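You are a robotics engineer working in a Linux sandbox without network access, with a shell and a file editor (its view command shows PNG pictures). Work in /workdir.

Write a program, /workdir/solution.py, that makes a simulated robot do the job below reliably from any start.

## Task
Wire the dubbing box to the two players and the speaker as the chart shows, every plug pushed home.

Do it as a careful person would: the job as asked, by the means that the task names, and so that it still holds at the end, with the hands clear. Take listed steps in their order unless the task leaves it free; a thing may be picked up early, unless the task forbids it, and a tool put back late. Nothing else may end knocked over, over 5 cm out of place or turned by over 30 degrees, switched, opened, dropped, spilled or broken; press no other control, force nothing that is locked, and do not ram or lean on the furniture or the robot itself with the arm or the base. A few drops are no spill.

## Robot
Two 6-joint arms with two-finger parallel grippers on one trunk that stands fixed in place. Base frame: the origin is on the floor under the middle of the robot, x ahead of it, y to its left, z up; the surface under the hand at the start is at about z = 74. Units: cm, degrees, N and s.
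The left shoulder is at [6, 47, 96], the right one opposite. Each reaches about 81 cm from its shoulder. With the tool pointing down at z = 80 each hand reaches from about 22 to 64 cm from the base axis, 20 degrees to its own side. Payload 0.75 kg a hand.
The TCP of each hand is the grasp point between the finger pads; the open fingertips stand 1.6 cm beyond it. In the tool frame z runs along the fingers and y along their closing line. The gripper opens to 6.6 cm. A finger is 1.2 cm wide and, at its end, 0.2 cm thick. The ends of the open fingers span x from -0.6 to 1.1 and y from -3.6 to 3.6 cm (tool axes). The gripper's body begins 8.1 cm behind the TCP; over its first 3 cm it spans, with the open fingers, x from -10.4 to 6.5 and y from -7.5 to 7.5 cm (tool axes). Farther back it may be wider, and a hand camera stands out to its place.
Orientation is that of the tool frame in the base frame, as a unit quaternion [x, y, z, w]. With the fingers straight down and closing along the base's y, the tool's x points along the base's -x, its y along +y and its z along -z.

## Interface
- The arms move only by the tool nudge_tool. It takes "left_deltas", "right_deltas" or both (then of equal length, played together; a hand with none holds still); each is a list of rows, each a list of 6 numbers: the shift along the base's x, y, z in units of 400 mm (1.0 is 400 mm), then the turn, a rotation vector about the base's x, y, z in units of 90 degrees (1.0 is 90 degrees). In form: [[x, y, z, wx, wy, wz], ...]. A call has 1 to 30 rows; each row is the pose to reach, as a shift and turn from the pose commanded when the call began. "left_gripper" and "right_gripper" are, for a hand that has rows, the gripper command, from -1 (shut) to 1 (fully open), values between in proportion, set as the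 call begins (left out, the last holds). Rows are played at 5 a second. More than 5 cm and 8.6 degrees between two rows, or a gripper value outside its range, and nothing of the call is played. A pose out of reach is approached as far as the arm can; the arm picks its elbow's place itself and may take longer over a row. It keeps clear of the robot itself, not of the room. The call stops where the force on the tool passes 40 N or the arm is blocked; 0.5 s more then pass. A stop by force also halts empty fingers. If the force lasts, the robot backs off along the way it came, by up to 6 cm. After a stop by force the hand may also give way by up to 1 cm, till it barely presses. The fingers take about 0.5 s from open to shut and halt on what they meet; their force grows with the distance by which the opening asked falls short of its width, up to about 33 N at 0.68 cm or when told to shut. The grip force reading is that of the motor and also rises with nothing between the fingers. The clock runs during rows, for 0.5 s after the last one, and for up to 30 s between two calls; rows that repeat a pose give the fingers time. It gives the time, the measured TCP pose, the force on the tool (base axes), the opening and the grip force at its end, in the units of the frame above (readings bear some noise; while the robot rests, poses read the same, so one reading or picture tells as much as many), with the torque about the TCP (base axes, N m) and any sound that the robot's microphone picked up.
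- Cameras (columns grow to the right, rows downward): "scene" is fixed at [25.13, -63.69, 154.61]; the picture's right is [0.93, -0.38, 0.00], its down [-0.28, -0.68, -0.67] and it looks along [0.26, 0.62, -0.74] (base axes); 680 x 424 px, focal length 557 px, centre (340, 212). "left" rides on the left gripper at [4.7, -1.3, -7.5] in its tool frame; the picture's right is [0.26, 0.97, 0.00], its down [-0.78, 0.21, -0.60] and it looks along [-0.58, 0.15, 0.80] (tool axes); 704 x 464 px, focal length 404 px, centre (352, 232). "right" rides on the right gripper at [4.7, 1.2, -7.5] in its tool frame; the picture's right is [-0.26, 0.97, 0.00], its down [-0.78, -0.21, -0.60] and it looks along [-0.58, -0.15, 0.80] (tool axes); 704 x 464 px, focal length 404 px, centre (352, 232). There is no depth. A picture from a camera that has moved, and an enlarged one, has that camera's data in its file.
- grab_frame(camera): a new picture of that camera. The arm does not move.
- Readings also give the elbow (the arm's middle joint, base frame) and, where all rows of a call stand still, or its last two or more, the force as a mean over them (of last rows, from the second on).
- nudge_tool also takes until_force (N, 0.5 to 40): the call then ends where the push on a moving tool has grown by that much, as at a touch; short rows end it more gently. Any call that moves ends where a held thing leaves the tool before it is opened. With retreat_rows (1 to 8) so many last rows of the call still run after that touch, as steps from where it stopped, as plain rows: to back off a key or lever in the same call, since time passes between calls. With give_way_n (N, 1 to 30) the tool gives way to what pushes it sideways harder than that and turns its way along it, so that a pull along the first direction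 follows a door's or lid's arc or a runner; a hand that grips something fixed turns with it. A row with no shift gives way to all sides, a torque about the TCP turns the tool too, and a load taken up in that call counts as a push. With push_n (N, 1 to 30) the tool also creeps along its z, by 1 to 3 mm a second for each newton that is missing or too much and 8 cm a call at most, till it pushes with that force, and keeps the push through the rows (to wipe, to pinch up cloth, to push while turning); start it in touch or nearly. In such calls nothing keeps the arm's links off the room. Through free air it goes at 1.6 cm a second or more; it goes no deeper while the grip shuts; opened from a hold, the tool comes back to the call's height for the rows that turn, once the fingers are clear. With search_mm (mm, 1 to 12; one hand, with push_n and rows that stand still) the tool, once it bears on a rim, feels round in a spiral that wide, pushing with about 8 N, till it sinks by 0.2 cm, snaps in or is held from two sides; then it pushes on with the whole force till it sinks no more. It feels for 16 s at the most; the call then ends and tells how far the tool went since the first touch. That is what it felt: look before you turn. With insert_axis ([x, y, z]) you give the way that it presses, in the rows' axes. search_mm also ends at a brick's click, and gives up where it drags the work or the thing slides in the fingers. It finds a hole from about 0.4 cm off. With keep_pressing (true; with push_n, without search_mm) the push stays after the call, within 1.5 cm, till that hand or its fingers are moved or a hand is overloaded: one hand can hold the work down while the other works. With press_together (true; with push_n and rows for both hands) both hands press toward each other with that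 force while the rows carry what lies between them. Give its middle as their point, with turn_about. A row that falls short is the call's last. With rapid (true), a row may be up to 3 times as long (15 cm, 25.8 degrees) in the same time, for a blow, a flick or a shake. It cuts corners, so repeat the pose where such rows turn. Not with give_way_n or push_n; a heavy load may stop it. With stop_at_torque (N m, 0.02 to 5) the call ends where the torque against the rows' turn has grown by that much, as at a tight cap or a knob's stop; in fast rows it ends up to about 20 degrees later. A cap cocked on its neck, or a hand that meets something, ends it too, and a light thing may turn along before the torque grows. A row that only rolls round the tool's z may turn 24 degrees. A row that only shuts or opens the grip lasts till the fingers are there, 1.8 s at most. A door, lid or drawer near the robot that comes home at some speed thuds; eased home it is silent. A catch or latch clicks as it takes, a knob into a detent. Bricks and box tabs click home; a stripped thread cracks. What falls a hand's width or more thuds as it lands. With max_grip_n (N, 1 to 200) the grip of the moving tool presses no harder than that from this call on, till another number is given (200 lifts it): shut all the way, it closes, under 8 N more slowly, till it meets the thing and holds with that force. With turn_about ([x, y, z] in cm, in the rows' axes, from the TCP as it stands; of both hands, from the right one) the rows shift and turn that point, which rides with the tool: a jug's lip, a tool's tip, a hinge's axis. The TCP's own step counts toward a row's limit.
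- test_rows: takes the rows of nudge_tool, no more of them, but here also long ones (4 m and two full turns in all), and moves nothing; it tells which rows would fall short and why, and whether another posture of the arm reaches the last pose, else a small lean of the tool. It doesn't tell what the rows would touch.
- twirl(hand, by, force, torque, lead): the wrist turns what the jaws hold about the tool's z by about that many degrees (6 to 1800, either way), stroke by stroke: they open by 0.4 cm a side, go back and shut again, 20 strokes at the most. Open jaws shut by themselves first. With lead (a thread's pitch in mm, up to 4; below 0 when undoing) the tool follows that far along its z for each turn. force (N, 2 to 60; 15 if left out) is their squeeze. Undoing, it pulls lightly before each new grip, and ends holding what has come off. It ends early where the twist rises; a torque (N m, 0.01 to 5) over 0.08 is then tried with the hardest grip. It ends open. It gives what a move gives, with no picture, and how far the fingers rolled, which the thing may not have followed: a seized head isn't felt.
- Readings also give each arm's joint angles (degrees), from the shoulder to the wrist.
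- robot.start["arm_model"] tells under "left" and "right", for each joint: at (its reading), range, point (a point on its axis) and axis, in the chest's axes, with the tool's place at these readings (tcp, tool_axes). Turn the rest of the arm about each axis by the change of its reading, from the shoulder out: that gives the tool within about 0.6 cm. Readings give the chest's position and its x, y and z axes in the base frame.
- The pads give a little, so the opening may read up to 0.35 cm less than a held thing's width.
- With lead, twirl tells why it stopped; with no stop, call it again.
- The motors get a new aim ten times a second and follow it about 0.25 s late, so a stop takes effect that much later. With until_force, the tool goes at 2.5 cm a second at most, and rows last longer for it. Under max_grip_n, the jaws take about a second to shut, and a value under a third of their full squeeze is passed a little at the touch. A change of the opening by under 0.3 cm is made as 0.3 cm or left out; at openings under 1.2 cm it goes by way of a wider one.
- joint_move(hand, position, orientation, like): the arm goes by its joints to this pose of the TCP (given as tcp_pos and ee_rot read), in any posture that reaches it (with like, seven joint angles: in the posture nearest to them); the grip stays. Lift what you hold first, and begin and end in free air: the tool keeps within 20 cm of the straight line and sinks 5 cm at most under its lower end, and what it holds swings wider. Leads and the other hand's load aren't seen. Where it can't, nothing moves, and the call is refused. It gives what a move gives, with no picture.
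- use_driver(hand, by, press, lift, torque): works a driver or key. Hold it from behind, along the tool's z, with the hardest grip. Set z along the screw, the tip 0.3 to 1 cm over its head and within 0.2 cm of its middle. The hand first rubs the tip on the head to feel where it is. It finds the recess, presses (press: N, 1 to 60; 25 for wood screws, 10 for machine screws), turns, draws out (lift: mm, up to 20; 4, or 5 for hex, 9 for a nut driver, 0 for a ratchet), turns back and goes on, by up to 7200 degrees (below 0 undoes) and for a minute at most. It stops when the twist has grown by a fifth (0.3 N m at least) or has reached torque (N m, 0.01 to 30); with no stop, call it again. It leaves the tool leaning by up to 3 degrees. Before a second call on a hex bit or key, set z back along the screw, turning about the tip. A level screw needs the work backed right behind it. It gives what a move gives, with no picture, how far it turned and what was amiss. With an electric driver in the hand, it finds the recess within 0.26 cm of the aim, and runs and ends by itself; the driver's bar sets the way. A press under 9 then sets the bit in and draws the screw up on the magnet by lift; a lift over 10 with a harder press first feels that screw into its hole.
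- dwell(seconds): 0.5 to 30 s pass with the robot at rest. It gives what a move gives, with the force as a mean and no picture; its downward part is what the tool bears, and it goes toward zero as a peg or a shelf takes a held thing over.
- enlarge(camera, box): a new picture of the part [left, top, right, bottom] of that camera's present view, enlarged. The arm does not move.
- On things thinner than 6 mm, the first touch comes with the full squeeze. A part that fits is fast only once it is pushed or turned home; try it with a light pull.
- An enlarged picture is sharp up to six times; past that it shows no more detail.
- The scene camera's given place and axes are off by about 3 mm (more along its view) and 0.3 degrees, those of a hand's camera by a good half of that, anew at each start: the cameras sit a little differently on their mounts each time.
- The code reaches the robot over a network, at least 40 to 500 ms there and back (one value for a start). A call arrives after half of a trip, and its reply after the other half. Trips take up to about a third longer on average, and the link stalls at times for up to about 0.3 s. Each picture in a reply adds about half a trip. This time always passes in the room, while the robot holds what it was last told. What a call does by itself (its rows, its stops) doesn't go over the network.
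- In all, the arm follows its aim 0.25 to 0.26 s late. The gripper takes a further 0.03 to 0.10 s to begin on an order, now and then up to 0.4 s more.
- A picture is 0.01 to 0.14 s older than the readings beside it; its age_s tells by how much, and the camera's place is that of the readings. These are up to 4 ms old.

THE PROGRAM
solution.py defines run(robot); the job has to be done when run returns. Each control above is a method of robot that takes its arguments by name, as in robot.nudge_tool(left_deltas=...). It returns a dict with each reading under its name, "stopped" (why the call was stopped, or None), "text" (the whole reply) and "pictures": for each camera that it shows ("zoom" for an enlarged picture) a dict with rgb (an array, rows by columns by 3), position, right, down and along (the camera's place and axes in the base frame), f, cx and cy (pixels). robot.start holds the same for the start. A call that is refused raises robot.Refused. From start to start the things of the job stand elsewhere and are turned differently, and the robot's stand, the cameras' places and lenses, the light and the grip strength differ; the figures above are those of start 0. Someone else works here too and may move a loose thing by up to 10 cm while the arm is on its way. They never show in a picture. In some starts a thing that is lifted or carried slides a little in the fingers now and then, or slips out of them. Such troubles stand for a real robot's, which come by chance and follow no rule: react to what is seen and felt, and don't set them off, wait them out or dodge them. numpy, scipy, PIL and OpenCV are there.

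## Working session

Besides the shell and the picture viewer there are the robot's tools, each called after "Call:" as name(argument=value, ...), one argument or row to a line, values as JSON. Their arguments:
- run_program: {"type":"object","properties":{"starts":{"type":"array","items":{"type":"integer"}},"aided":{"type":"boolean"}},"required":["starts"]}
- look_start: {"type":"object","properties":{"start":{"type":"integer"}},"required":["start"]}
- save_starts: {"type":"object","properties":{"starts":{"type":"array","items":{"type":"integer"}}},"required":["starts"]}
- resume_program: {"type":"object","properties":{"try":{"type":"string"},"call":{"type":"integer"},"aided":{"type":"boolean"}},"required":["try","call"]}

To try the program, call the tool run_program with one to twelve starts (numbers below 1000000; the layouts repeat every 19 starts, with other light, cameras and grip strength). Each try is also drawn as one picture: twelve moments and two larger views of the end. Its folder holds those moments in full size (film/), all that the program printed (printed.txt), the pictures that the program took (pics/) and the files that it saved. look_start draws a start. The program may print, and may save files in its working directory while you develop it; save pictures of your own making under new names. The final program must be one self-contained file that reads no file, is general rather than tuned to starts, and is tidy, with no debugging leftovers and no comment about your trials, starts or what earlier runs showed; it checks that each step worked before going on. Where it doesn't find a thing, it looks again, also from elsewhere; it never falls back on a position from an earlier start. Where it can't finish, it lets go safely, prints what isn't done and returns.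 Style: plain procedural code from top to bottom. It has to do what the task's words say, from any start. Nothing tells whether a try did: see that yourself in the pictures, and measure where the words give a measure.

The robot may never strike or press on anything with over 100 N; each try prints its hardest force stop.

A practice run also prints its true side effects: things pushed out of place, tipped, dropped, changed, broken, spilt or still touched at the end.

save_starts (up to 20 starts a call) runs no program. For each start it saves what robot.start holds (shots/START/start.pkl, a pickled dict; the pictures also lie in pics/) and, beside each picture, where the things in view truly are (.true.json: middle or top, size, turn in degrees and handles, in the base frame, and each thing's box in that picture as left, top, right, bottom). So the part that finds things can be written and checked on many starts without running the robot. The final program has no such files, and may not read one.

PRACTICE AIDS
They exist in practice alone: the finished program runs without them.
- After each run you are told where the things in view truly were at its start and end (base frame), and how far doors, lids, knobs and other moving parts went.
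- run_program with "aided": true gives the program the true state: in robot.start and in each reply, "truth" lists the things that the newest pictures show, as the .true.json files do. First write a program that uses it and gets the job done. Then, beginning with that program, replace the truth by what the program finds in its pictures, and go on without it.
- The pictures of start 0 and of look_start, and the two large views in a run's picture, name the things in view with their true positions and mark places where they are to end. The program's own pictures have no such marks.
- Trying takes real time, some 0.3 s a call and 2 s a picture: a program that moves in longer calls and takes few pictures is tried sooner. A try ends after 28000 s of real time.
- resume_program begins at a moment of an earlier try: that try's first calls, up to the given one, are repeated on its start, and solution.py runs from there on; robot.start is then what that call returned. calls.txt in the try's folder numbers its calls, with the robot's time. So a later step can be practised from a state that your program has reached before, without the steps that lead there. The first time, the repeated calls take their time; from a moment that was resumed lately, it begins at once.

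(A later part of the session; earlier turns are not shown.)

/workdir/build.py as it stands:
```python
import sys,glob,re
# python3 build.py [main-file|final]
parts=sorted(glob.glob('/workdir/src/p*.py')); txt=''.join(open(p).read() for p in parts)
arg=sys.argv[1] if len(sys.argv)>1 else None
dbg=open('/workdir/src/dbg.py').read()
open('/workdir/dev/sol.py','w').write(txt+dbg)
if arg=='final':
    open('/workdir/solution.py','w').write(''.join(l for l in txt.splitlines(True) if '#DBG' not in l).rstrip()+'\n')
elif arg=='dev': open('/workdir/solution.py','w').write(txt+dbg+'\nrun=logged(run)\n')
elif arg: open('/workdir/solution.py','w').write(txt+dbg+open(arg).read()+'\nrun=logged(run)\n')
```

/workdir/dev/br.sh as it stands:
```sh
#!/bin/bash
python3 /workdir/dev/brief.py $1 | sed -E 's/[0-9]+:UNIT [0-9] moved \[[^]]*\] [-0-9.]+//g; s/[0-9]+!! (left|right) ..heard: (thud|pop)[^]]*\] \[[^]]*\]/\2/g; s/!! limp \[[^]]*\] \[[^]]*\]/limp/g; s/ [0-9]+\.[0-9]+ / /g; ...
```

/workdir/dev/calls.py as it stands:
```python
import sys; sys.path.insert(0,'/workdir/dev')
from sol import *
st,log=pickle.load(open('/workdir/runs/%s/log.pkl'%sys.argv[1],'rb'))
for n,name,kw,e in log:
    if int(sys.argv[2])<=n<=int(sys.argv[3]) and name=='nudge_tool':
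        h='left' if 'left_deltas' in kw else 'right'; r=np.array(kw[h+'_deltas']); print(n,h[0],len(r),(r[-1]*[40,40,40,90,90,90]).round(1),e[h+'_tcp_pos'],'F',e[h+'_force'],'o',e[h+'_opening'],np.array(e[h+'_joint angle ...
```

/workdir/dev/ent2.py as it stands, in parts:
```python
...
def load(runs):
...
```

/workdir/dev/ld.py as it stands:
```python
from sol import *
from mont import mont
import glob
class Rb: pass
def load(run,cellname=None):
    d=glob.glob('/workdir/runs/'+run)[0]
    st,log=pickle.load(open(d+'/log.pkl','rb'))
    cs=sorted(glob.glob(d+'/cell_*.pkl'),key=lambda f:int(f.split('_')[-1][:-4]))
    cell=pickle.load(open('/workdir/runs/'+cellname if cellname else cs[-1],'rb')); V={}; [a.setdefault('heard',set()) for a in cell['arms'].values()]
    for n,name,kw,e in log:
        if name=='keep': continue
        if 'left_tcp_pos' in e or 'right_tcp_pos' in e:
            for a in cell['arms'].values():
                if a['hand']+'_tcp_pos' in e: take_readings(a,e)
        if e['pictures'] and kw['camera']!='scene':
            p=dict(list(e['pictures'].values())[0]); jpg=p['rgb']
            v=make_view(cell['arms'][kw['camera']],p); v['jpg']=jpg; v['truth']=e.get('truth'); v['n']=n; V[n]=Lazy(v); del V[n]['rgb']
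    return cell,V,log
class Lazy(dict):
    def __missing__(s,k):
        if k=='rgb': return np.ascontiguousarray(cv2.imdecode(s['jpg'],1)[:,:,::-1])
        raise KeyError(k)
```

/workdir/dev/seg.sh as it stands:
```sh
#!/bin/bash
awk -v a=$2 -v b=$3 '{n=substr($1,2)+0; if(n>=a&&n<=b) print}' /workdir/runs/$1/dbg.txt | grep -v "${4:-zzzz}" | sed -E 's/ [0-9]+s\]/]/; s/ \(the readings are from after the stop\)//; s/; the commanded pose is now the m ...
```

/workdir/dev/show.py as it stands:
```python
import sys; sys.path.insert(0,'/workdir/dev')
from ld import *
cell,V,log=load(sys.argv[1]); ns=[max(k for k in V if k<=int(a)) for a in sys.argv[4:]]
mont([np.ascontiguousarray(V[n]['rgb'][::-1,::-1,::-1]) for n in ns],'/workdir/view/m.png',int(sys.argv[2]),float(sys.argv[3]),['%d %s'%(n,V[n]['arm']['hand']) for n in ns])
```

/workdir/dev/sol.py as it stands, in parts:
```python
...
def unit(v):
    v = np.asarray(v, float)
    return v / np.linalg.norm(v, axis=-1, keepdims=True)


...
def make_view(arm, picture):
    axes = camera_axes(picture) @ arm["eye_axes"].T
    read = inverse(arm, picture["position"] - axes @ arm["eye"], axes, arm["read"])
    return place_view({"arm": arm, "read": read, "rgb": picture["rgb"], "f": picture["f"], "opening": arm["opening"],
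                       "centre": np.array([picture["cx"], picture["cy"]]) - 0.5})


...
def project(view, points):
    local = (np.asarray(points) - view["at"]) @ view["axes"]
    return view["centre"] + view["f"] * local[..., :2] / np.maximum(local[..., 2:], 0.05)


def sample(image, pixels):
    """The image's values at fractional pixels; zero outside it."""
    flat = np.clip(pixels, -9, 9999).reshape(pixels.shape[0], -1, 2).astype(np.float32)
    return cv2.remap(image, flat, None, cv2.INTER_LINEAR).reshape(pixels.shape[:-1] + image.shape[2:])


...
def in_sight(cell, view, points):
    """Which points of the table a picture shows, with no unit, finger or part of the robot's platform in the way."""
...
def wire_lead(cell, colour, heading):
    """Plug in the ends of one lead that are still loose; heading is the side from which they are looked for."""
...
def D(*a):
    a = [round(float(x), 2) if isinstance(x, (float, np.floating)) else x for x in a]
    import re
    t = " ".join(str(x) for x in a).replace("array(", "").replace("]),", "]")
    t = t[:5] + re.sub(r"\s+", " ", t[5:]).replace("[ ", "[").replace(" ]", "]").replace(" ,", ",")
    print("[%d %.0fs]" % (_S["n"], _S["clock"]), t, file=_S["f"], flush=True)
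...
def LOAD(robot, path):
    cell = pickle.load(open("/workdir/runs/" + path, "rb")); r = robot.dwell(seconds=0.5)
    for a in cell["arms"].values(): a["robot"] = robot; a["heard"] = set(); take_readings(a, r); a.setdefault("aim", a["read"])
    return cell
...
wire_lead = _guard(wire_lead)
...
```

View /workdir/runs/031_start230/film.png

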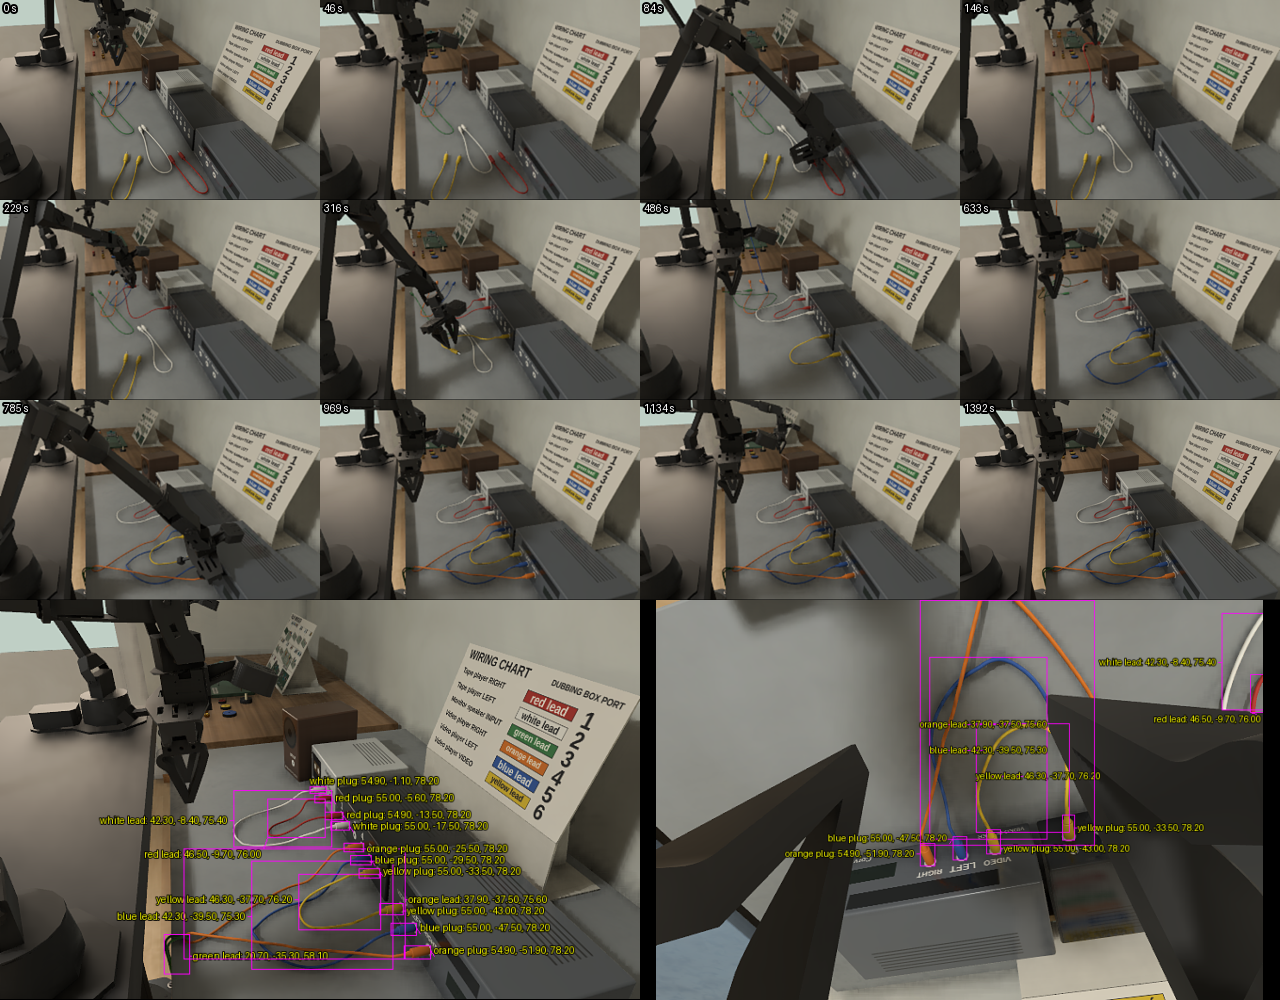

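```bash
cd /workdir; python3 dev/show.py 031_start230 3 0.75 306 324 395 414 416 419 456 459 464
```

```text
(no output)
```

View /workdir/view/m.png

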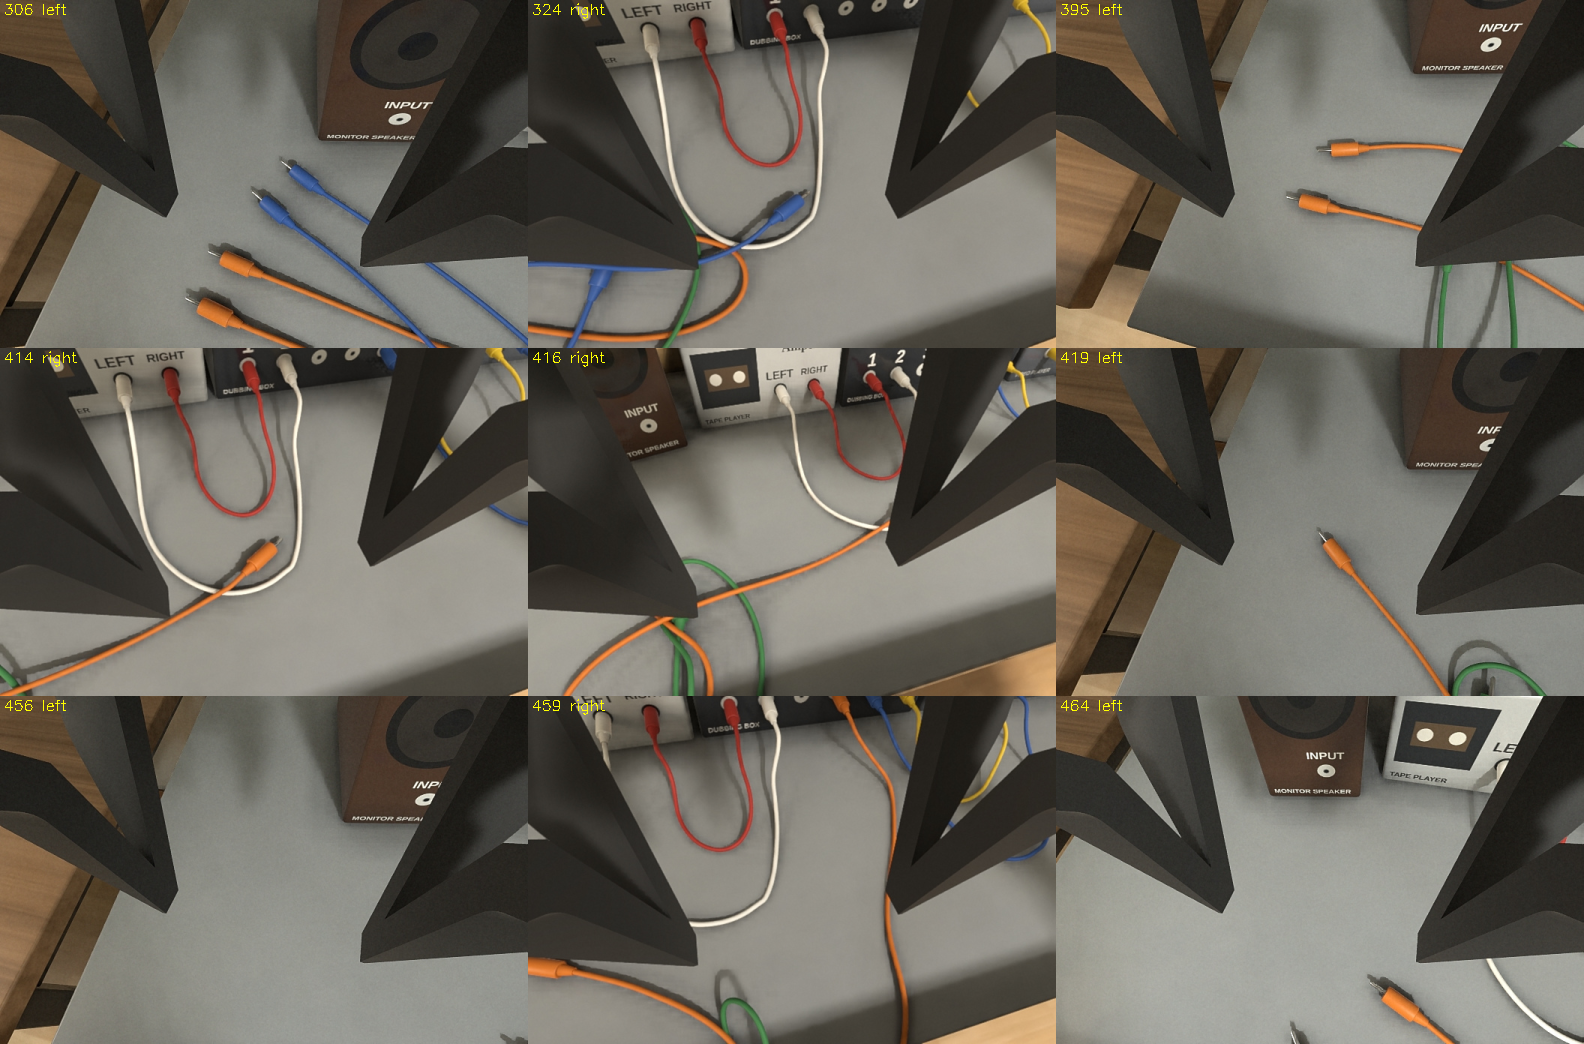

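```bash
cd /workdir; cat dev/e10.py; dev/br.sh 028 | cut -c1-600
```

```text
def run(robot):
    global TIME_LIMIT, drive, plan_move, let_go
    TIME_LIMIT = 800
    cell = {"arms": {hand: new_arm(robot, hand) for hand in HANDS}, "table": 74.0, "views": [], "plugged": {},
            "wiring": {colour: [SOCKET_NAME.index(name) for name in names] for colour, names in CHART.items()},
            "last seen": {colour: [] for colour in CHART}}
    drive0, plan0, let0 = drive, plan_move, let_go
    def drive(arm, *a, **k):
        r = drive0(arm, *a, **k)
        if arm["held"] and tool_pose(arm)[0][2] > 100: robot.grab_frame(camera="scene")
        return r
    def let_go(arm):
        r = let0(arm); robot.grab_frame(camera="scene"); return r
    v = START() // 19 - 100
    first = {"blue": v & 1, "orange": v >> 1 & 1, "green": v & 1}
    def plan_move(cell, plugs, *a):
        if len(plugs) == 2 and plugs[0]["colour"] in first:
            plugs = [sorted(plugs, key=lambda p: p["middle"][0])[first.pop(plugs[0]["colour"])]]
        return plan0(cell, plugs, *a)
    survey(cell)
    look_over_table(cell)
    for y in (12, 4, -4): look_down(cell, np.array([33, y, 74.0]))
    order = [["blue", "orange", "green"], ["orange", "blue", "green"], ["green", "blue", "orange"]][v >> 2]
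    if v < 8: first.pop("green")
    D("VARIANT", order, first)
    for colour in order:
        wire_lead(cell, colour, 0.0)
    D("END", cell["plugged"])
028_start1902 | 50 blu L>R lay | 72 blu R in7 s* | 125 blu R bad2.26 | 137 blu R F141 bad2.3 | 147 blu R towT | 163 blu R in10* | 202 ora L>R lay | 229 ora R in6 s* look5@294 | 297 ora R in11* look5@339 | 342 gre R in5* look17@415 towT F437 look13@470 towT look11@519 towT 549 823s END {7, 10, 6, 11, 5}
028_start1921 | 56 blu L>R lay | 79 blu R in7* | 115 blu R in10* | 156 ora L>R lay | 179 ora R in6(1)* | 235 ora R | 252 ora R towT | 269 ora R in11(2) s* | 359 gre R in5* | 405 gre R>L lay | 426 gre L in0* 457 688s END {7, 10, 6, 11, 5, 0}
028_start1940 | 56 blu L>R lay | 78 blu R in7* | 116 blu R in10* | 161 ora L>R lay | 186 ora R in6* | 226 ora R in11* look4@279 | 282 gre R in5* look5@324 mirage326 look15@357 384 576s END {7, 10, 6, 11, 5}
028_start1959 | 56 blu L>R lay | 80 blu R in7(1)* | 139 blu R in10* | 177 ora L>R lay | 203 ora R in6* look9@258 | 260 ora R in11* | 299 gre L in0* | 334 gre R inf towT | 354 gre R | 375 gre L>R towT | 392 gre R in5* 431 733s END {7, 10, 6, 11, 0, 5}
028_start1978 | 50 ora L>R lay | 77 ora R in6(1) s- s* | 160 ora R in11(1) s* look14@257 | 259 blu R | 278 blu R towT F287 | 297 blu R in7* | 338 blu R | 355 blu R towT | 372 blu R lay | 393 blu R | 410 blu R towT | 429 blu R | 446 blu R towT | 465 blu R | 482 blu R towT | 508 blu R in10* look5@549 | 552 gre R in5* 588 873s END {6, 11, 7, 10, 5}
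028_start1997 | 50 ora L>R lay | 74 ora R in6* look4@118 | 122 ora R in11* | 162 blu L>R lay | 183 blu R in7* | 218 blu R cant lay | 235 blu R in10 s* | 294 gre R in5* | 329 gre R>L lay | 349 gre L  in0* 381 582s END {6, 11, 7, 10, 5, 0}
028_start2016 | 50 ora L>R lay | 77 ora R in6* | 124 ora R in11* look5@171 | 174 blu R in7* | 213 blu R in10 s* look9@290 | 292 gre R | 311 gre R lay | 342 gre R in5 s* | 398 gre R>L towT | 415 gre R>L lay | 435 gre L in0* 465 729s END {6, 11, 7, 10, 5, 0}
028_start2035 | 50 ora L>R lay | 77 ora R in6* | 119 ora R in11* look5@164 | 167 blu R in7* look4@209 | 212 blu R in10* look8@265 | 267 gre R in5* | 308 gre R>L lay left316 LOST | 326 gre R>L lay | 346 gre L left354 lay LOST | 364 gre L lay | 388 gre L  in0(1)   s* 471 804s END {6, 11, 7, 10, 5, 0}
028_start2054 | 60 gre R in5* | 105 gre L  in0   s* | 167 blu L>R lay | 189 blu R in7* | 231 blu R in10* | 277 ora L>R lay | 299 ora R in6* | 340 ora R noheld353 lay | 365 ora R lay | 390 ora R | 407 ora R | 413 ora R in11 s* 465 794s END {5, 0, 7, 10, 6, 11}
028_start2073 | 50 gre L lay | 77 gre L in0* | 118 gre L>R lay | 140 gre R in5* | 181 blu L>R lay | 207 blu R in7* | 245 blu R in10(1)* | 302 ora L>R lay | 325 ora R in6* | 365 ora R | 384 ora R towT | 401 ora R lay | 426 ora R in11 s* 479 832s END {0, 5, 7, 10, 6, 11}
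028_start2092 | 52 gre R in5* | 90 gre L  in0   s* | 150 blu L>R lay | 170 blu R in7(2)* | 238 blu R in10 s* | 298 ora L>R lay | 324 ora R in6* | 371 ora R left381 lay LOST | 395 ora R left404 lay LOST look9@428 | 430 ora R in11* 465 666s END {5, 0, 7, 10, 6, 11}
028_start2111 | 50 gre L  in0  s* | 110 gre L>R lay | 130 gre R in5 s* | 190 blu L>R lay | 219 blu R in7* mirage259 look17@299 towF look6@343 | 346 ora R bad2.27 | 356 ora R cant lay | 423 ora R in6 s* | 478 ora R left488 lay LOST look5@504 | 506 ora R  in11 unseen544 | 546 ora R inf notow towT F559 563 822s END {0, 5, 7, 6}
```

```bash
cd /workdir; python3 - <<'E'
from PIL import Image
import glob
print(glob.glob('shots/2/pics/*'))
E
ls runs/031_start230/film | head -20; python3 dev/show.py 031_start230 2 1.1 30 32 34 36
```

```text
['shots/2/pics/000_scene.png', 'shots/2/pics/000_left.json', 'shots/2/pics/000_left.png', 'shots/2/pics/000_scene.json', 'shots/2/pics/000_scene.true.json', 'shots/2/pics/000_right.true.json', 'shots/2/pics/000_right.png', 'shots/2/pics/000_left.true.json', 'shots/2/pics/000_right.json']
00_0s.png
01_46s.png
02_84s.png
03_146s.png
04_229s.png
05_316s.png
06_486s.png
07_633s.png
08_785s.png
09_969s.png
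10_1134s.png
11_1392s.png
```

```bash
cd /workdir; python3 - <<'E'
import pickle
s,log=pickle.load(open('/workdir/runs/028_start1997/log.pkl','rb'))
print([(n,kw) for n,name,kw,e in log if name=='grab_frame' and 28<n<125])
E
python3 dev/show.py 028_start1997 2 1.15 38 40 42 44
```

```text
[(30, {'camera': 'left'}), (33, {'camera': 'right'}), (36, {'camera': 'left'}), (39, {'camera': 'right'}), (42, {'camera': 'left'}), (44, {'camera': 'left'}), (46, {'camera': 'left'}), (48, {'camera': 'left'}), (50, {'camera': 'left'}), (52, {'camera': 'left'}), (59, {'camera': 'scene'}), (65, {'camera': 'scene'}), (68, {'camera': 'right'}), (71, {'camera': 'left'}), (74, {'camera': 'right'}), (76, {'camera': 'right'}), (83, {'camera': 'scene'}), (107, {'camera': 'scene'}), (109, {'camera': 'right'}), (112, {'camera': 'left'}), (115, {'camera': 'right'}), (118, {'camera': 'left'}), (122, {'camera': 'right'}), (124, {'camera': 'right'})]
```

```bash
cd /workdir; python3 dev/show.py 028_start1997 2 1.15 36 42 44 46
```

```text
(no output)
```

View /workdir/view/m.png

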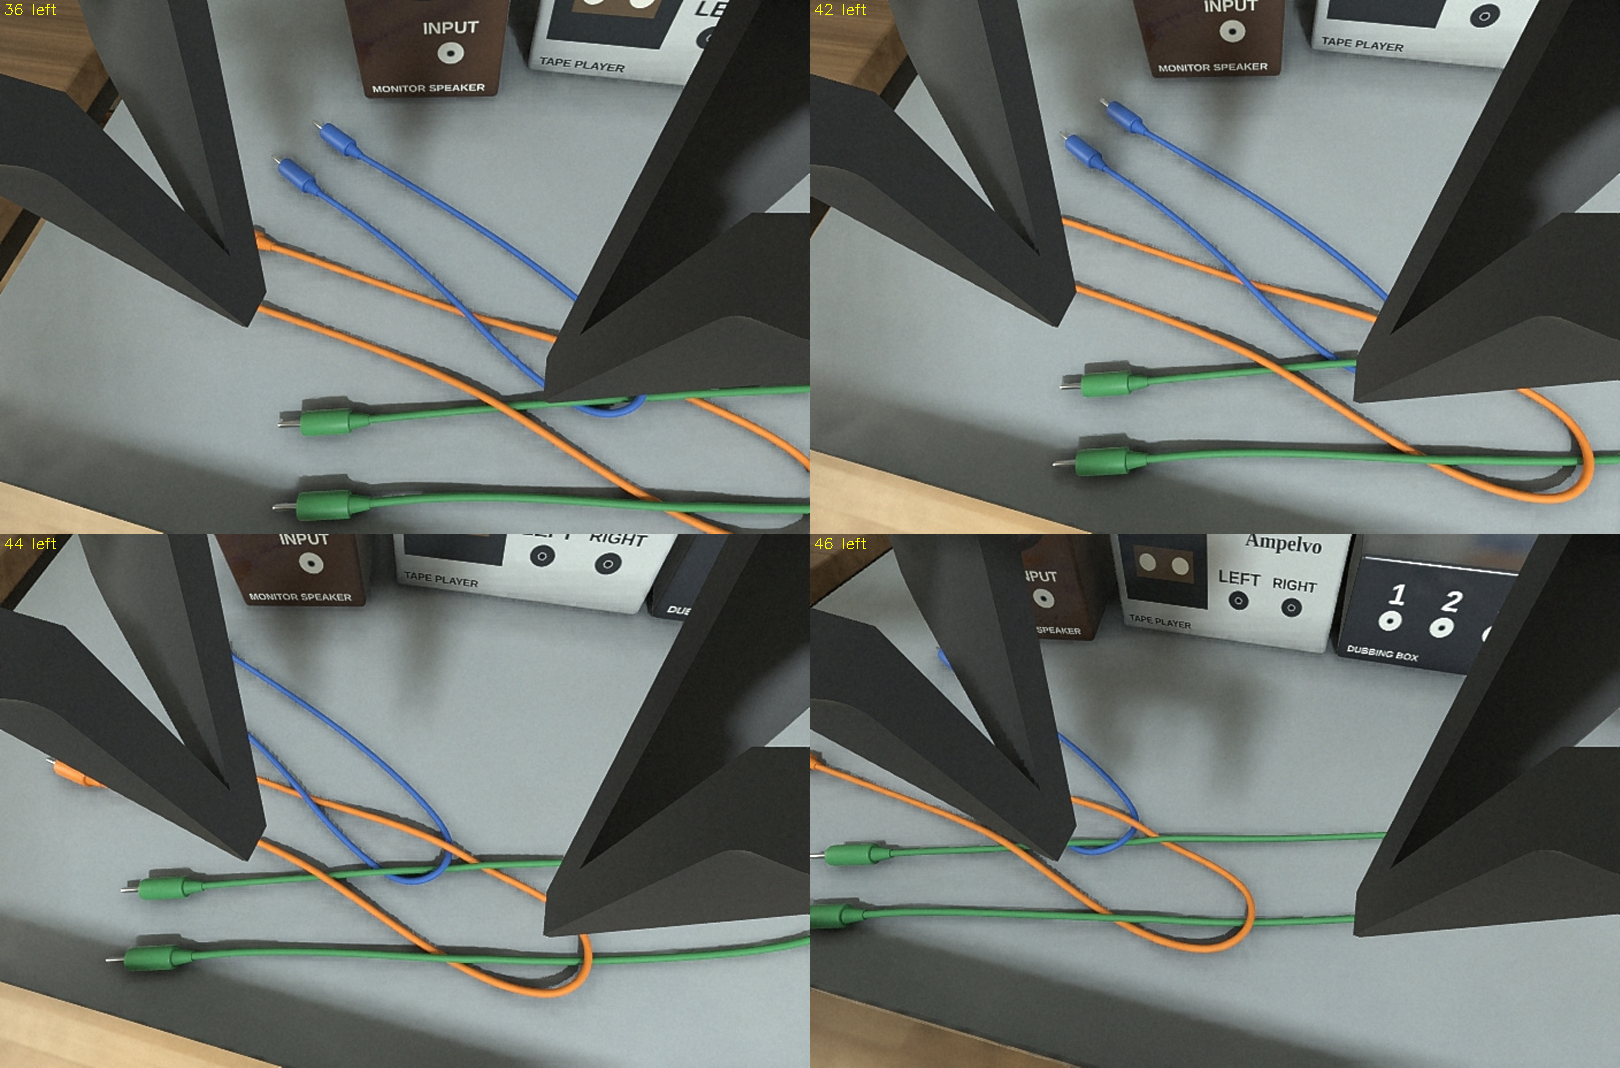

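```bash
cd /workdir
python3 - <<'E'
import glob,pickle,sys,numpy as np,cv2
sys.path.insert(0,'dev')
from sol import *
best={}
for f in sorted(glob.glob('runs/02[2478]_*/log.pkl')+glob.glob('runs/01[69]_*/log.pkl')):
    best[int(f.split('start')[1].split('/')[0])%19]=f
print(sorted(best))
tiles=[]
for L in range(19):
    if L not in best: tiles.append(np.zeros((300,400,3),np.uint8)); continue
    f=best[L]; s,log=pickle.load(open(f,'rb'))
    c=pickle.load(open(sorted(glob.glob(f[:-7]+'cell_*.pkl'),key=lambda p:int(p.split('_')[-1][:-4]))[0],'rb'))
    X,Y=np.meshgrid(np.linspace(60,15,300),np.linspace(42,-18,400),indexing='ij'); P=np.stack([X,Y,0*X+c['table']+0.25],-1)
    out=np.zeros((300,400,3),np.uint8); w=np.zeros((300,400))
    for n,name,kw,e in log:
        if name=='grab_frame' and n<46 and kw['camera']!='scene':
            arm=c['arms'][kw['camera']]; p=dict(e['pictures'][kw['camera']]); p['rgb']=cv2.imdecode(p['rgb'],1)[:,:,::-1].copy()
            arm['opening']=6.6; arm['read']=np.array([0,0.5,1.5,0,1.2,0]); v=make_view(arm,p)
            q=in_sight(c,v,P.reshape(-1,400,3))*(-unit(P-v['at'])[...,2])*(((P-v['at'])@v['axes'][:,2])>3)
            im=sample(v['rgb'],project(v,P)); m=q>w; out[m]=im[m]; w=np.maximum(w,q)
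    cv2.putText(out,str(L),(5,25),0,1,(255,255,0),2); tiles.append(out)
tiles.append(0*tiles[0])
cv2.imwrite('view/m.png',np.vstack([np.hstack(tiles[i:i+5]) for i in range(0,20,5)])[:,:,::-1])
E
```

```text
[0, 1, 2, 3, 4, 5, 6, 7, 8, 9, 10, 11, 12, 13, 14, 15, 16, 17, 18]
```

View /workdir/view/m.png

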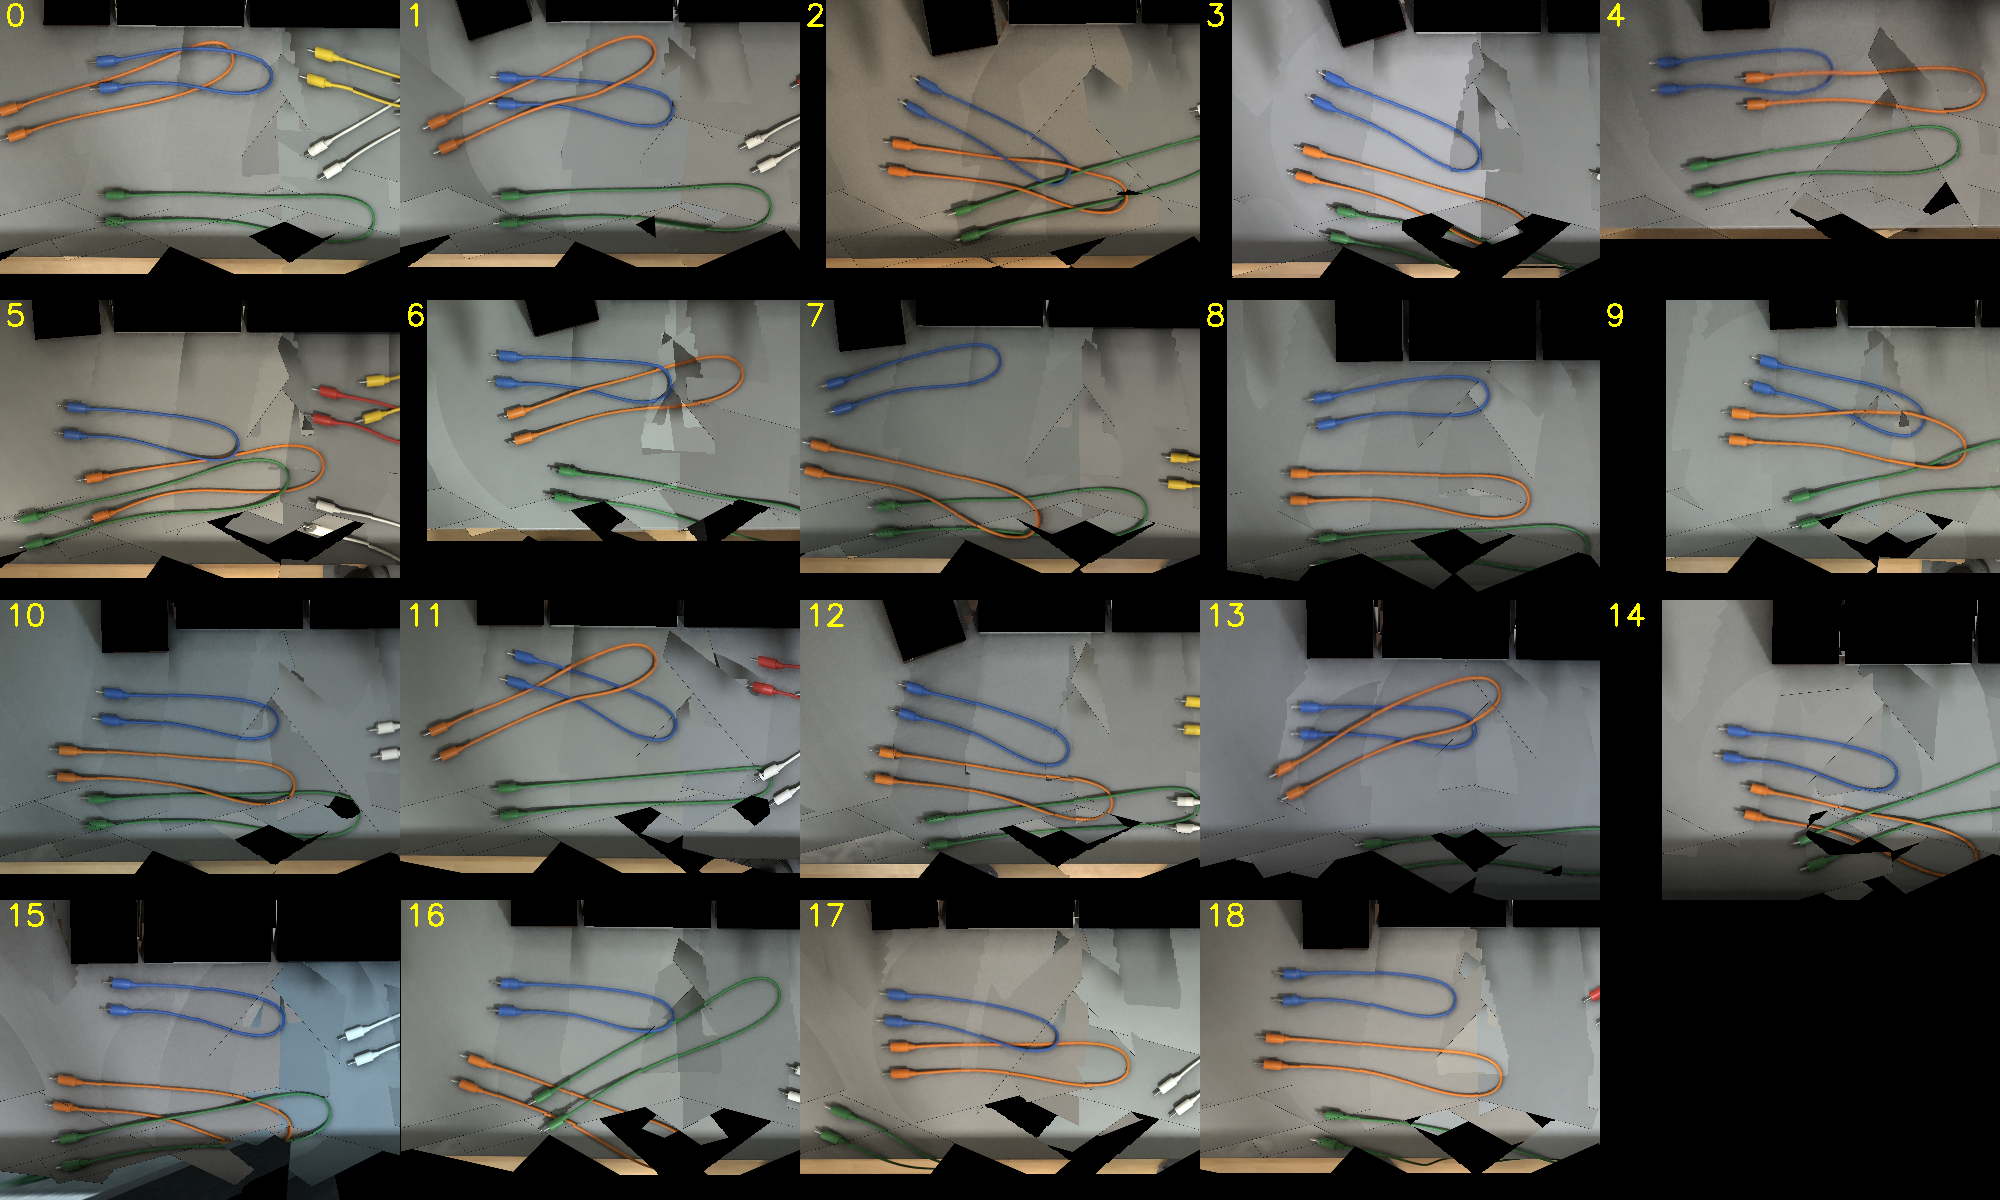

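```bash
cd /workdir; ls runs/031_start230/*.pkl | tr '\n' ' '; sed -n '612,632p' runs/030_start230/calls.txt | tr '\n' ';'; cat > dev/e12.py <<'E'

def run(robot):
    global TIME_LIMIT, drive
    cell = LOAD(robot, "031_start230/cell_562.pkl")
    for a in cell["arms"].values(): a["aim"] = a["read"]; a["parked"] = False; a["load"] = np.zeros(6)
    cell["plugged"][5] = True
    TIME_LIMIT = cell["arms"]["left"]["clock"] + 330
    drive0 = drive
    def drive(arm, *a, **k):
        r = drive0(arm, *a, **k)
        if arm["opening"] < 0.6: robot.grab_frame(camera="scene")
        return r
    robot.grab_frame(camera="scene")
    wire_lead(cell, "green", 0.0)
    D("END", cell["plugged"])
E
python3 build.py dev/e12.py
```

```text
runs/031_start230/cell_133.pkl runs/031_start230/cell_166.pkl runs/031_start230/cell_201.pkl runs/031_start230/cell_234.pkl runs/031_start230/cell_267.pkl runs/031_start230/cell_303.pkl runs/031_start230/cell_321.pkl runs/031_start230/cell_357.pkl runs/031_start230/cell_39.pkl runs/031_start230/cell_392.pkl runs/031_start230/cell_411.pkl runs/031_start230/cell_451.pkl runs/031_start230/cell_518.pkl runs/031_start230/cell_57.pkl runs/031_start230/cell_582.pkl runs/031_start230/cell_664.pkl runs/031_start230/cell_736.pkl runs/031_start230/cell_74.pkl runs/031_start230/cell_806.pkl runs/031_start230/cell_882.pkl runs/031_start230/log.pkl 612 989.4 s grab_frame;613 990.7 s nudge_tool;614 992.6 s nudge_tool;615 993.8 s nudge_tool;616 995.0 s nudge_tool;617 996.3 s nudge_tool;618 997.5 s nudge_tool;619 998.8 s nudge_tool;620 1000.2 s nudge_tool;621 1001.4 s nudge_tool;622 1002.2 s nudge_tool;623 1003.3 s nudge_tool;624 1004.5 s nudge_tool;625 1006.4 s nudge_tool;626 1008.8 s nudge_tool;627 1008.9 s grab_frame;628 1011.3 s nudge_tool;629 1011.4 s grab_frame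;630 1013.4 s nudge_tool;631 1013.5 s grab_frame;632 1016.4 s nudge_tool;
```

```bash
cd /workdir; sed -i 's/cell_562/cell_518/' dev/e12.py; python3 build.py dev/e12.py
```

```text
(no output)
```

Call:
resume_program(
  try="030_start230",
  call=628,
  aided=true,
)

```text
start 230: the program ran to its end; ended at 1418 s after 265 calls; force stops 1, the hardest at 40 N; side effects: none; picture: runs/032_start230/film.png
truly, at the start (base frame, cm): green lead middle [32.1, -3.9, 74.4]; green plug middle [24.4, 16.2, 74.6], turned 17.0 degrees; green plug middle [28.2, 17.3, 74.6], turned 17.0 degrees; white lead middle [43.9, -33.5, 74.3]; white plug middle [41.5, -20.3, 74.6], turned 1.0 degrees; white plug middle [43.1, -19.4, 74.6], turned 11.0 degrees; red lead middle [51.4, -47.9, 74.6]; red plug middle [47.8, -39.2, 74.8], turned 26.0 degrees; red plug middle [51.6, -38.4, 74.6], turned 10.0 degrees; yellow lead middle [31.9, -44.1, 74.4]; yellow plug middle [33.8, -34.5, 74.8], turned -15.0 degrees; yellow plug middle [37.7, -36.4, 74.6], turned -27.0 degrees; blue lead middle [38.6, 10.8, 74.4]; blue plug middle [43.5, 24.3, 74.6], turned -29.0 degrees; blue plug middle [47.0, 22.4, 74.6], turned -29.0 degrees; orange lead middle [33.0, 7.9, 74.5]
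truly, at the end (base frame, cm): green lead middle [27.2, -17.7, 63.2]; green plug middle [55.0, -21.5, 78.2], turned -89.0 degrees; white lead middle [47.8, -3.9, 75.6]; white plug middle [54.9, -17.5, 78.2], turned -89.0 degrees; white plug middle [54.9, -1.1, 78.2], turned 90.0 degrees; red lead middle [52.2, -5.8, 76.7]; red plug middle [55.0, -13.5, 78.2], turned -90.0 degrees; red plug middle [55.0, -5.5, 78.2], turned 90.0 degrees; yellow lead middle [46.4, -38.7, 76.5]; yellow plug middle [55.0, -33.5, 78.2], turned -90.0 degrees; yellow plug middle [54.9, -43.0, 78.2], turned 90.0 degrees; blue lead middle [43.4, -38.8, 75.5]; blue plug middle [55.0, -29.5, 78.2], turned 90.0 degrees; blue plug middle [54.9, -47.5, 78.2], turned -92.0 degrees; orange lead middle [40.5, -39.6, 75.4]; orange plug middle [54.9, -52.0, 78.2], turned -90.0 degrees
```

```bash
cd /workdir; W=170 dev/seg.sh 032_start230 0 270 "way" | head -60; python3 - <<'E'
import pickle
s,log=pickle.load(open('/workdir/runs/032_start230/log.pkl','rb'))
print([n for n,name,kw,e in log if name=='grab_frame' and kw['camera']=='scene'])
E
```

```text
[36]  found green 15 [] [[55.0, -21.5, 78.2]]
[46]   cord end [23.57 -20.07 74.22] [-1. 0.05 0.]
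[48]   tow 32 (np.float64(0.30000001192092896), 2)
[48]   pull 16.96 [25.57 -20.12 74.52] [21.21 -25.28 0.]
[51]   down [-0.02 -0. -0.32] 0.32 [-1.3 -0.1 14.3]
[53]   cord grip [0.04 -0.27 0.29] 0.18 [-1.63 -1.95 18.13] True
[58]    !! right ["stopped in row 2 (right hand): the force on the tool changed by as much as was asked; the commanded pose now lies on the row's line, as far along as th
[59]   towed 0.33 [6.68 -7.88 2.22]
[93]  found green 12 [] [[55.0, -21.5, 78.2]]
[102]   cord end [23.57 -26.65 74.22] [-1. -0.05 0.]
[104]   tow 34 (np.float64(0.38562483370014844), 2)
[104]   pull 14.03 [25.4 -25.85 74.52] [23.78 28.34 0.]
[107]   down [0.16 -0.07 -0.29] 0.29 [-6.2 -6.8 16.5]
[113]   regrip [0.03 -0.17 1.05] 0.16
[113]   cord grip [0.03 -0.17 1.05] 0.16 [0.54 0.49 -1.73] True
[122]    !! right ["stopped in row 2 (right hand): the force on the tool changed by as much as was asked; the commanded pose now lies on the row's line, as far along as t
[123]   towed 0.29 [18.08 21.69 2.36]
[159]  found green 13 [] [[55.0, -21.5, 78.2]]
[165]   cord end [23.54 -11.28 74.22] [-0.96 0.27 0.]
[168]   tow 32 (np.float64(0.30000001192092896), 2)
[168]   pull 13.2 [25.49 -11.75 74.52] [20.5 -35.51 0.]
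[171]   down [-0.09 0.05 -0.3] 0.3 [-1.3 -0.2 13.2]
[177]   regrip [0.09 0.22 1.13] 0.07
[181]   regrip [0.22 0.24 1.82] 0.2
[181]   cord grip [0.22 0.24 1.82] 0.2 [1.83 3.12 -1.53] True
[193]   towed 0.32 [20.41 -35.36 2.83]
[228]  found green 13 [] 
[237]   cord end [23.57 -39. 74.22] [-0.99 0.11 0.]
[241]   cord end [23.57 -38.26 74.22] [-1. -0.06 0.]
[243]   tow 36 (np.float64(0.6490658623197949), 2)
[243]   pull 11.46 [25.41 -37.51 74.52] [14.02 38.53 0.]
[246]   down [0.15 -0.06 -0.26] 0.29 [-4. -5.5 18.5]
[252]   regrip [0.07 -0.25 0.89] 0.11
[252]   cord grip [0.07 -0.25 0.89] 0.11 [4.25 1.32 -1.61] True
[261]    !! right ["stopped in row 5 (right hand): the force on the tool changed by as much as was asked; the commanded pose now lies on the row's line, as far along as t
[262]   towed 0.23 [10.56 29.23 1.94]
[265] END {3: True, 2: True, 8: True, 9: True, 4: True, 1: True, 7: True, 10: True, 6: True, 11: True, 5: True}
[2, 53, 55, 57, 59, 109, 113, 115, 117, 119, 121, 123, 173, 177, 181, 183, 185, 187, 189, 191, 193, 248, 252, 254, 256, 258, 260, 262]
```

```bash
cd /workdir; cat > /tmp/a.py <<'E'
import pickle,sys,numpy as np,cv2
s,log=pickle.load(open('/workdir/runs/032_start230/log.pkl','rb'))
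T=[]
for n,name,kw,e in log:
    if name=='grab_frame' and kw['camera']=='scene':
        g=[t for t in e['truth'] if t['name'].startswith('green')]
        print(n,[(t['name'][6],t['centre'],t.get('corners')) for t in g if t['centre'][0]<54])
        if n in (2,59,123,185,189,193,248,258,262):
            im=cv2.imdecode(e['pictures']['scene']['rgb'],1)[150:424,120:520]; im=cv2.resize(im,None,fx=1.3,fy=1.3,interpolation=cv2.INTER_CUBIC); cv2.putText(im,str(n),(5,20),0,.7,(0,255,255),2); T.append(im)
cv2.imwrite('/workdir/view/m.png',np.vstack([np.hstack(T[i:i+3]) for i in (0,3,6)]))
E
python3 /tmp/a.py | cut -c1-200 | awk 'NR%3==1'; python3 dev/calls.py 032_start230 53 60 | cut -c1-110;  python3 dev/calls.py 032_start230 114 123 | cut -c1-110; python3 dev/calls.py 032_start230 182 196 | cut -c1-110
```

```text
2 [('l', [26.8, -20.2, 61.8], [[19.2, -20.0, 32.1], [52.7, -21.6, 78.2], [52.7, -21.6, 78.2], [18.8, -19.2, 40.2]])]
57 [('l', [28.2, -23.1, 65.8], [[19.1, -22.9, 65.0], [18.9, -23.8, 48.0], [52.7, -21.6, 78.2], [52.7, -21.6, 78.2]])]
113 [('l', [27.1, -25.0, 62.8], [[18.8, -26.3, 42.3], [18.8, -26.3, 41.8], [52.7, -21.5, 78.2], [52.7, -21.5, 78.2]])]
119 [('l', [30.1, -18.1, 70.0], [[18.4, -20.1, 56.5], [52.7, -21.5, 78.2], [52.7, -21.5, 78.2], [18.6, -19.8, 60.3]])]
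173 [('l', [27.7, -13.6, 64.8], [[19.1, -10.6, 45.6], [52.7, -21.5, 78.2], [52.7, -21.5, 78.2], [19.3, -10.3, 49.4]])]
183 [('l', [27.8, -14.2, 65.4], [[18.9, -11.4, 46.7], [52.7, -21.5, 78.2], [52.7, -21.5, 78.2], [19.2, -11.1, 50.5]])]
189 [('l', [31.5, -26.3, 71.3], [[18.7, -23.0, 60.1], [18.8, -23.0, 59.6], [52.7, -21.5, 78.2], [52.7, -21.5, 78.2]])]
248 [('l', [28.8, -35.1, 66.3], [[19.1, -38.5, 58.0], [19.1, -39.3, 47.2], [52.7, -21.5, 78.2], [52.7, -21.5, 78.2]])]
256 [('l', [29.8, -31.0, 68.3], [[19.3, -33.8, 62.2], [19.3, -34.5, 51.9], [52.7, -21.5, 78.2], [52.7, -21.5, 78.2]])]
262 [('l', [32.0, -17.0, 72.3], [[19.7, -20.1, 61.9], [52.7, -21.5, 78.2], [52.7, -21.5, 78.2], [20.0, -18.7, 70.0]])]
54 r 6 [ 1.5 -1.2  2.7  1.1 -0.7  0.2] [26.24, -22.42, 77.51] F [2.2, 6.6, -5.2] o 0.33 [  50   20    0  126  
56 r 6 [ 5.1 -5.7  0.4  0.6 -0.2  0.2] [30.96, -28.4, 77.68] F [-1.1, 1.2, -4.3] o 0.33 [  36   19    0  127  
58 r 6 [ 4.8 -5.9 -0.3 -0.1  0.7 -0.1] [31.47, -28.8, 77.66] F [0.5, -1.5, 1.1] o 0.33 [  35   19    0  127   
114 r 5 [ 1.1  1.6  0.5 -0.   0.7 -0.6] [26.34, -25.33, 77.28] F [-5.0, -5.2, 2.3] o 0.29 [ 46  18   0 130   1
116 r 7 [5.8 6.7 0.3 0.2 0.  0.2] [32.08, -18.66, 77.28] F [-5.5, -6.4, 1.7] o 0.29 [ 47  28   0 110   1  45  
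118 r 7 [ 5.8  6.8  0.6  0.5 -0.2  0.3] [37.92, -11.82, 77.65] F [-6.7, -7.8, 1.9] o 0.29 [47 40  0 85  1 57 3
120 r 7 [5.7 6.6 0.5 0.3 0.  0.1] [43.67, -5.17, 77.9] F [-10.9, -12.9, 1.6] o 0.29 [48 58  0 49  1 75 32]
122 r 7 [  5.7   6.3  -0.3  20.  -18.3  -0.6] [43.65, -5.18, 77.98] F [-9.2, -9.5, 1.1] o 0.29 [48 58  0 49  1
182 r 5 [ 0.7 -2.2  0.1 -1.3  0.8  0.1] [26.03, -14.23, 77.61] F [2.8, 7.9, -4.6] o 0.32 [  58   27    0  111 
184 r 7 [ 3.7 -6.8  0.1  0.2  0.3 -0.1] [29.74, -20.78, 77.89] F [4.5, 5.8, -4.4] o 0.32 [  48   23    0  118 
186 r 7 [ 3.7 -6.9  0.   0.1  0.4 -0.1] [33.43, -27.62, 77.97] F [4.4, 4.7, -4.9] o 0.32 [  35   21    0  122 
188 r 6 [ 3.8 -6.8 -0.5 -0.2  0.9 -0. ] [36.89, -34.35, 77.88] F [-7.2, -1.9, 2.4] o 0.32 [  22   21    0  122
190 r 7 [ 4.  -6.7  0.3  0.5 -0.5  0.2] [40.94, -40.96, 78.1] F [-7.8, -0.6, 1.8] o 0.32 [   9   23    0  117 
192 r 6 [ 3.8 -6.7  0.3 -0.1 -0.4 -6.5] [44.75, -47.5, 78.33] F [-7.7, 1.6, 2.8] o 0.32 [  -1   27    0  110  
195 r 2 [0. 0. 0. 0. 0. 0.] [44.77, -47.58, 78.35] F [-7.7, 0.8, 1.6] o 2.33 [  -1   27    0  109    1   46 -1
196 r 6 [ 0.3  0.   4.9  0.1 -1.4  0. ] [44.97, -47.64, 82.37] F [-0.6, -0.3, -5.7] o 2.33 [  -1   22    0  10
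```

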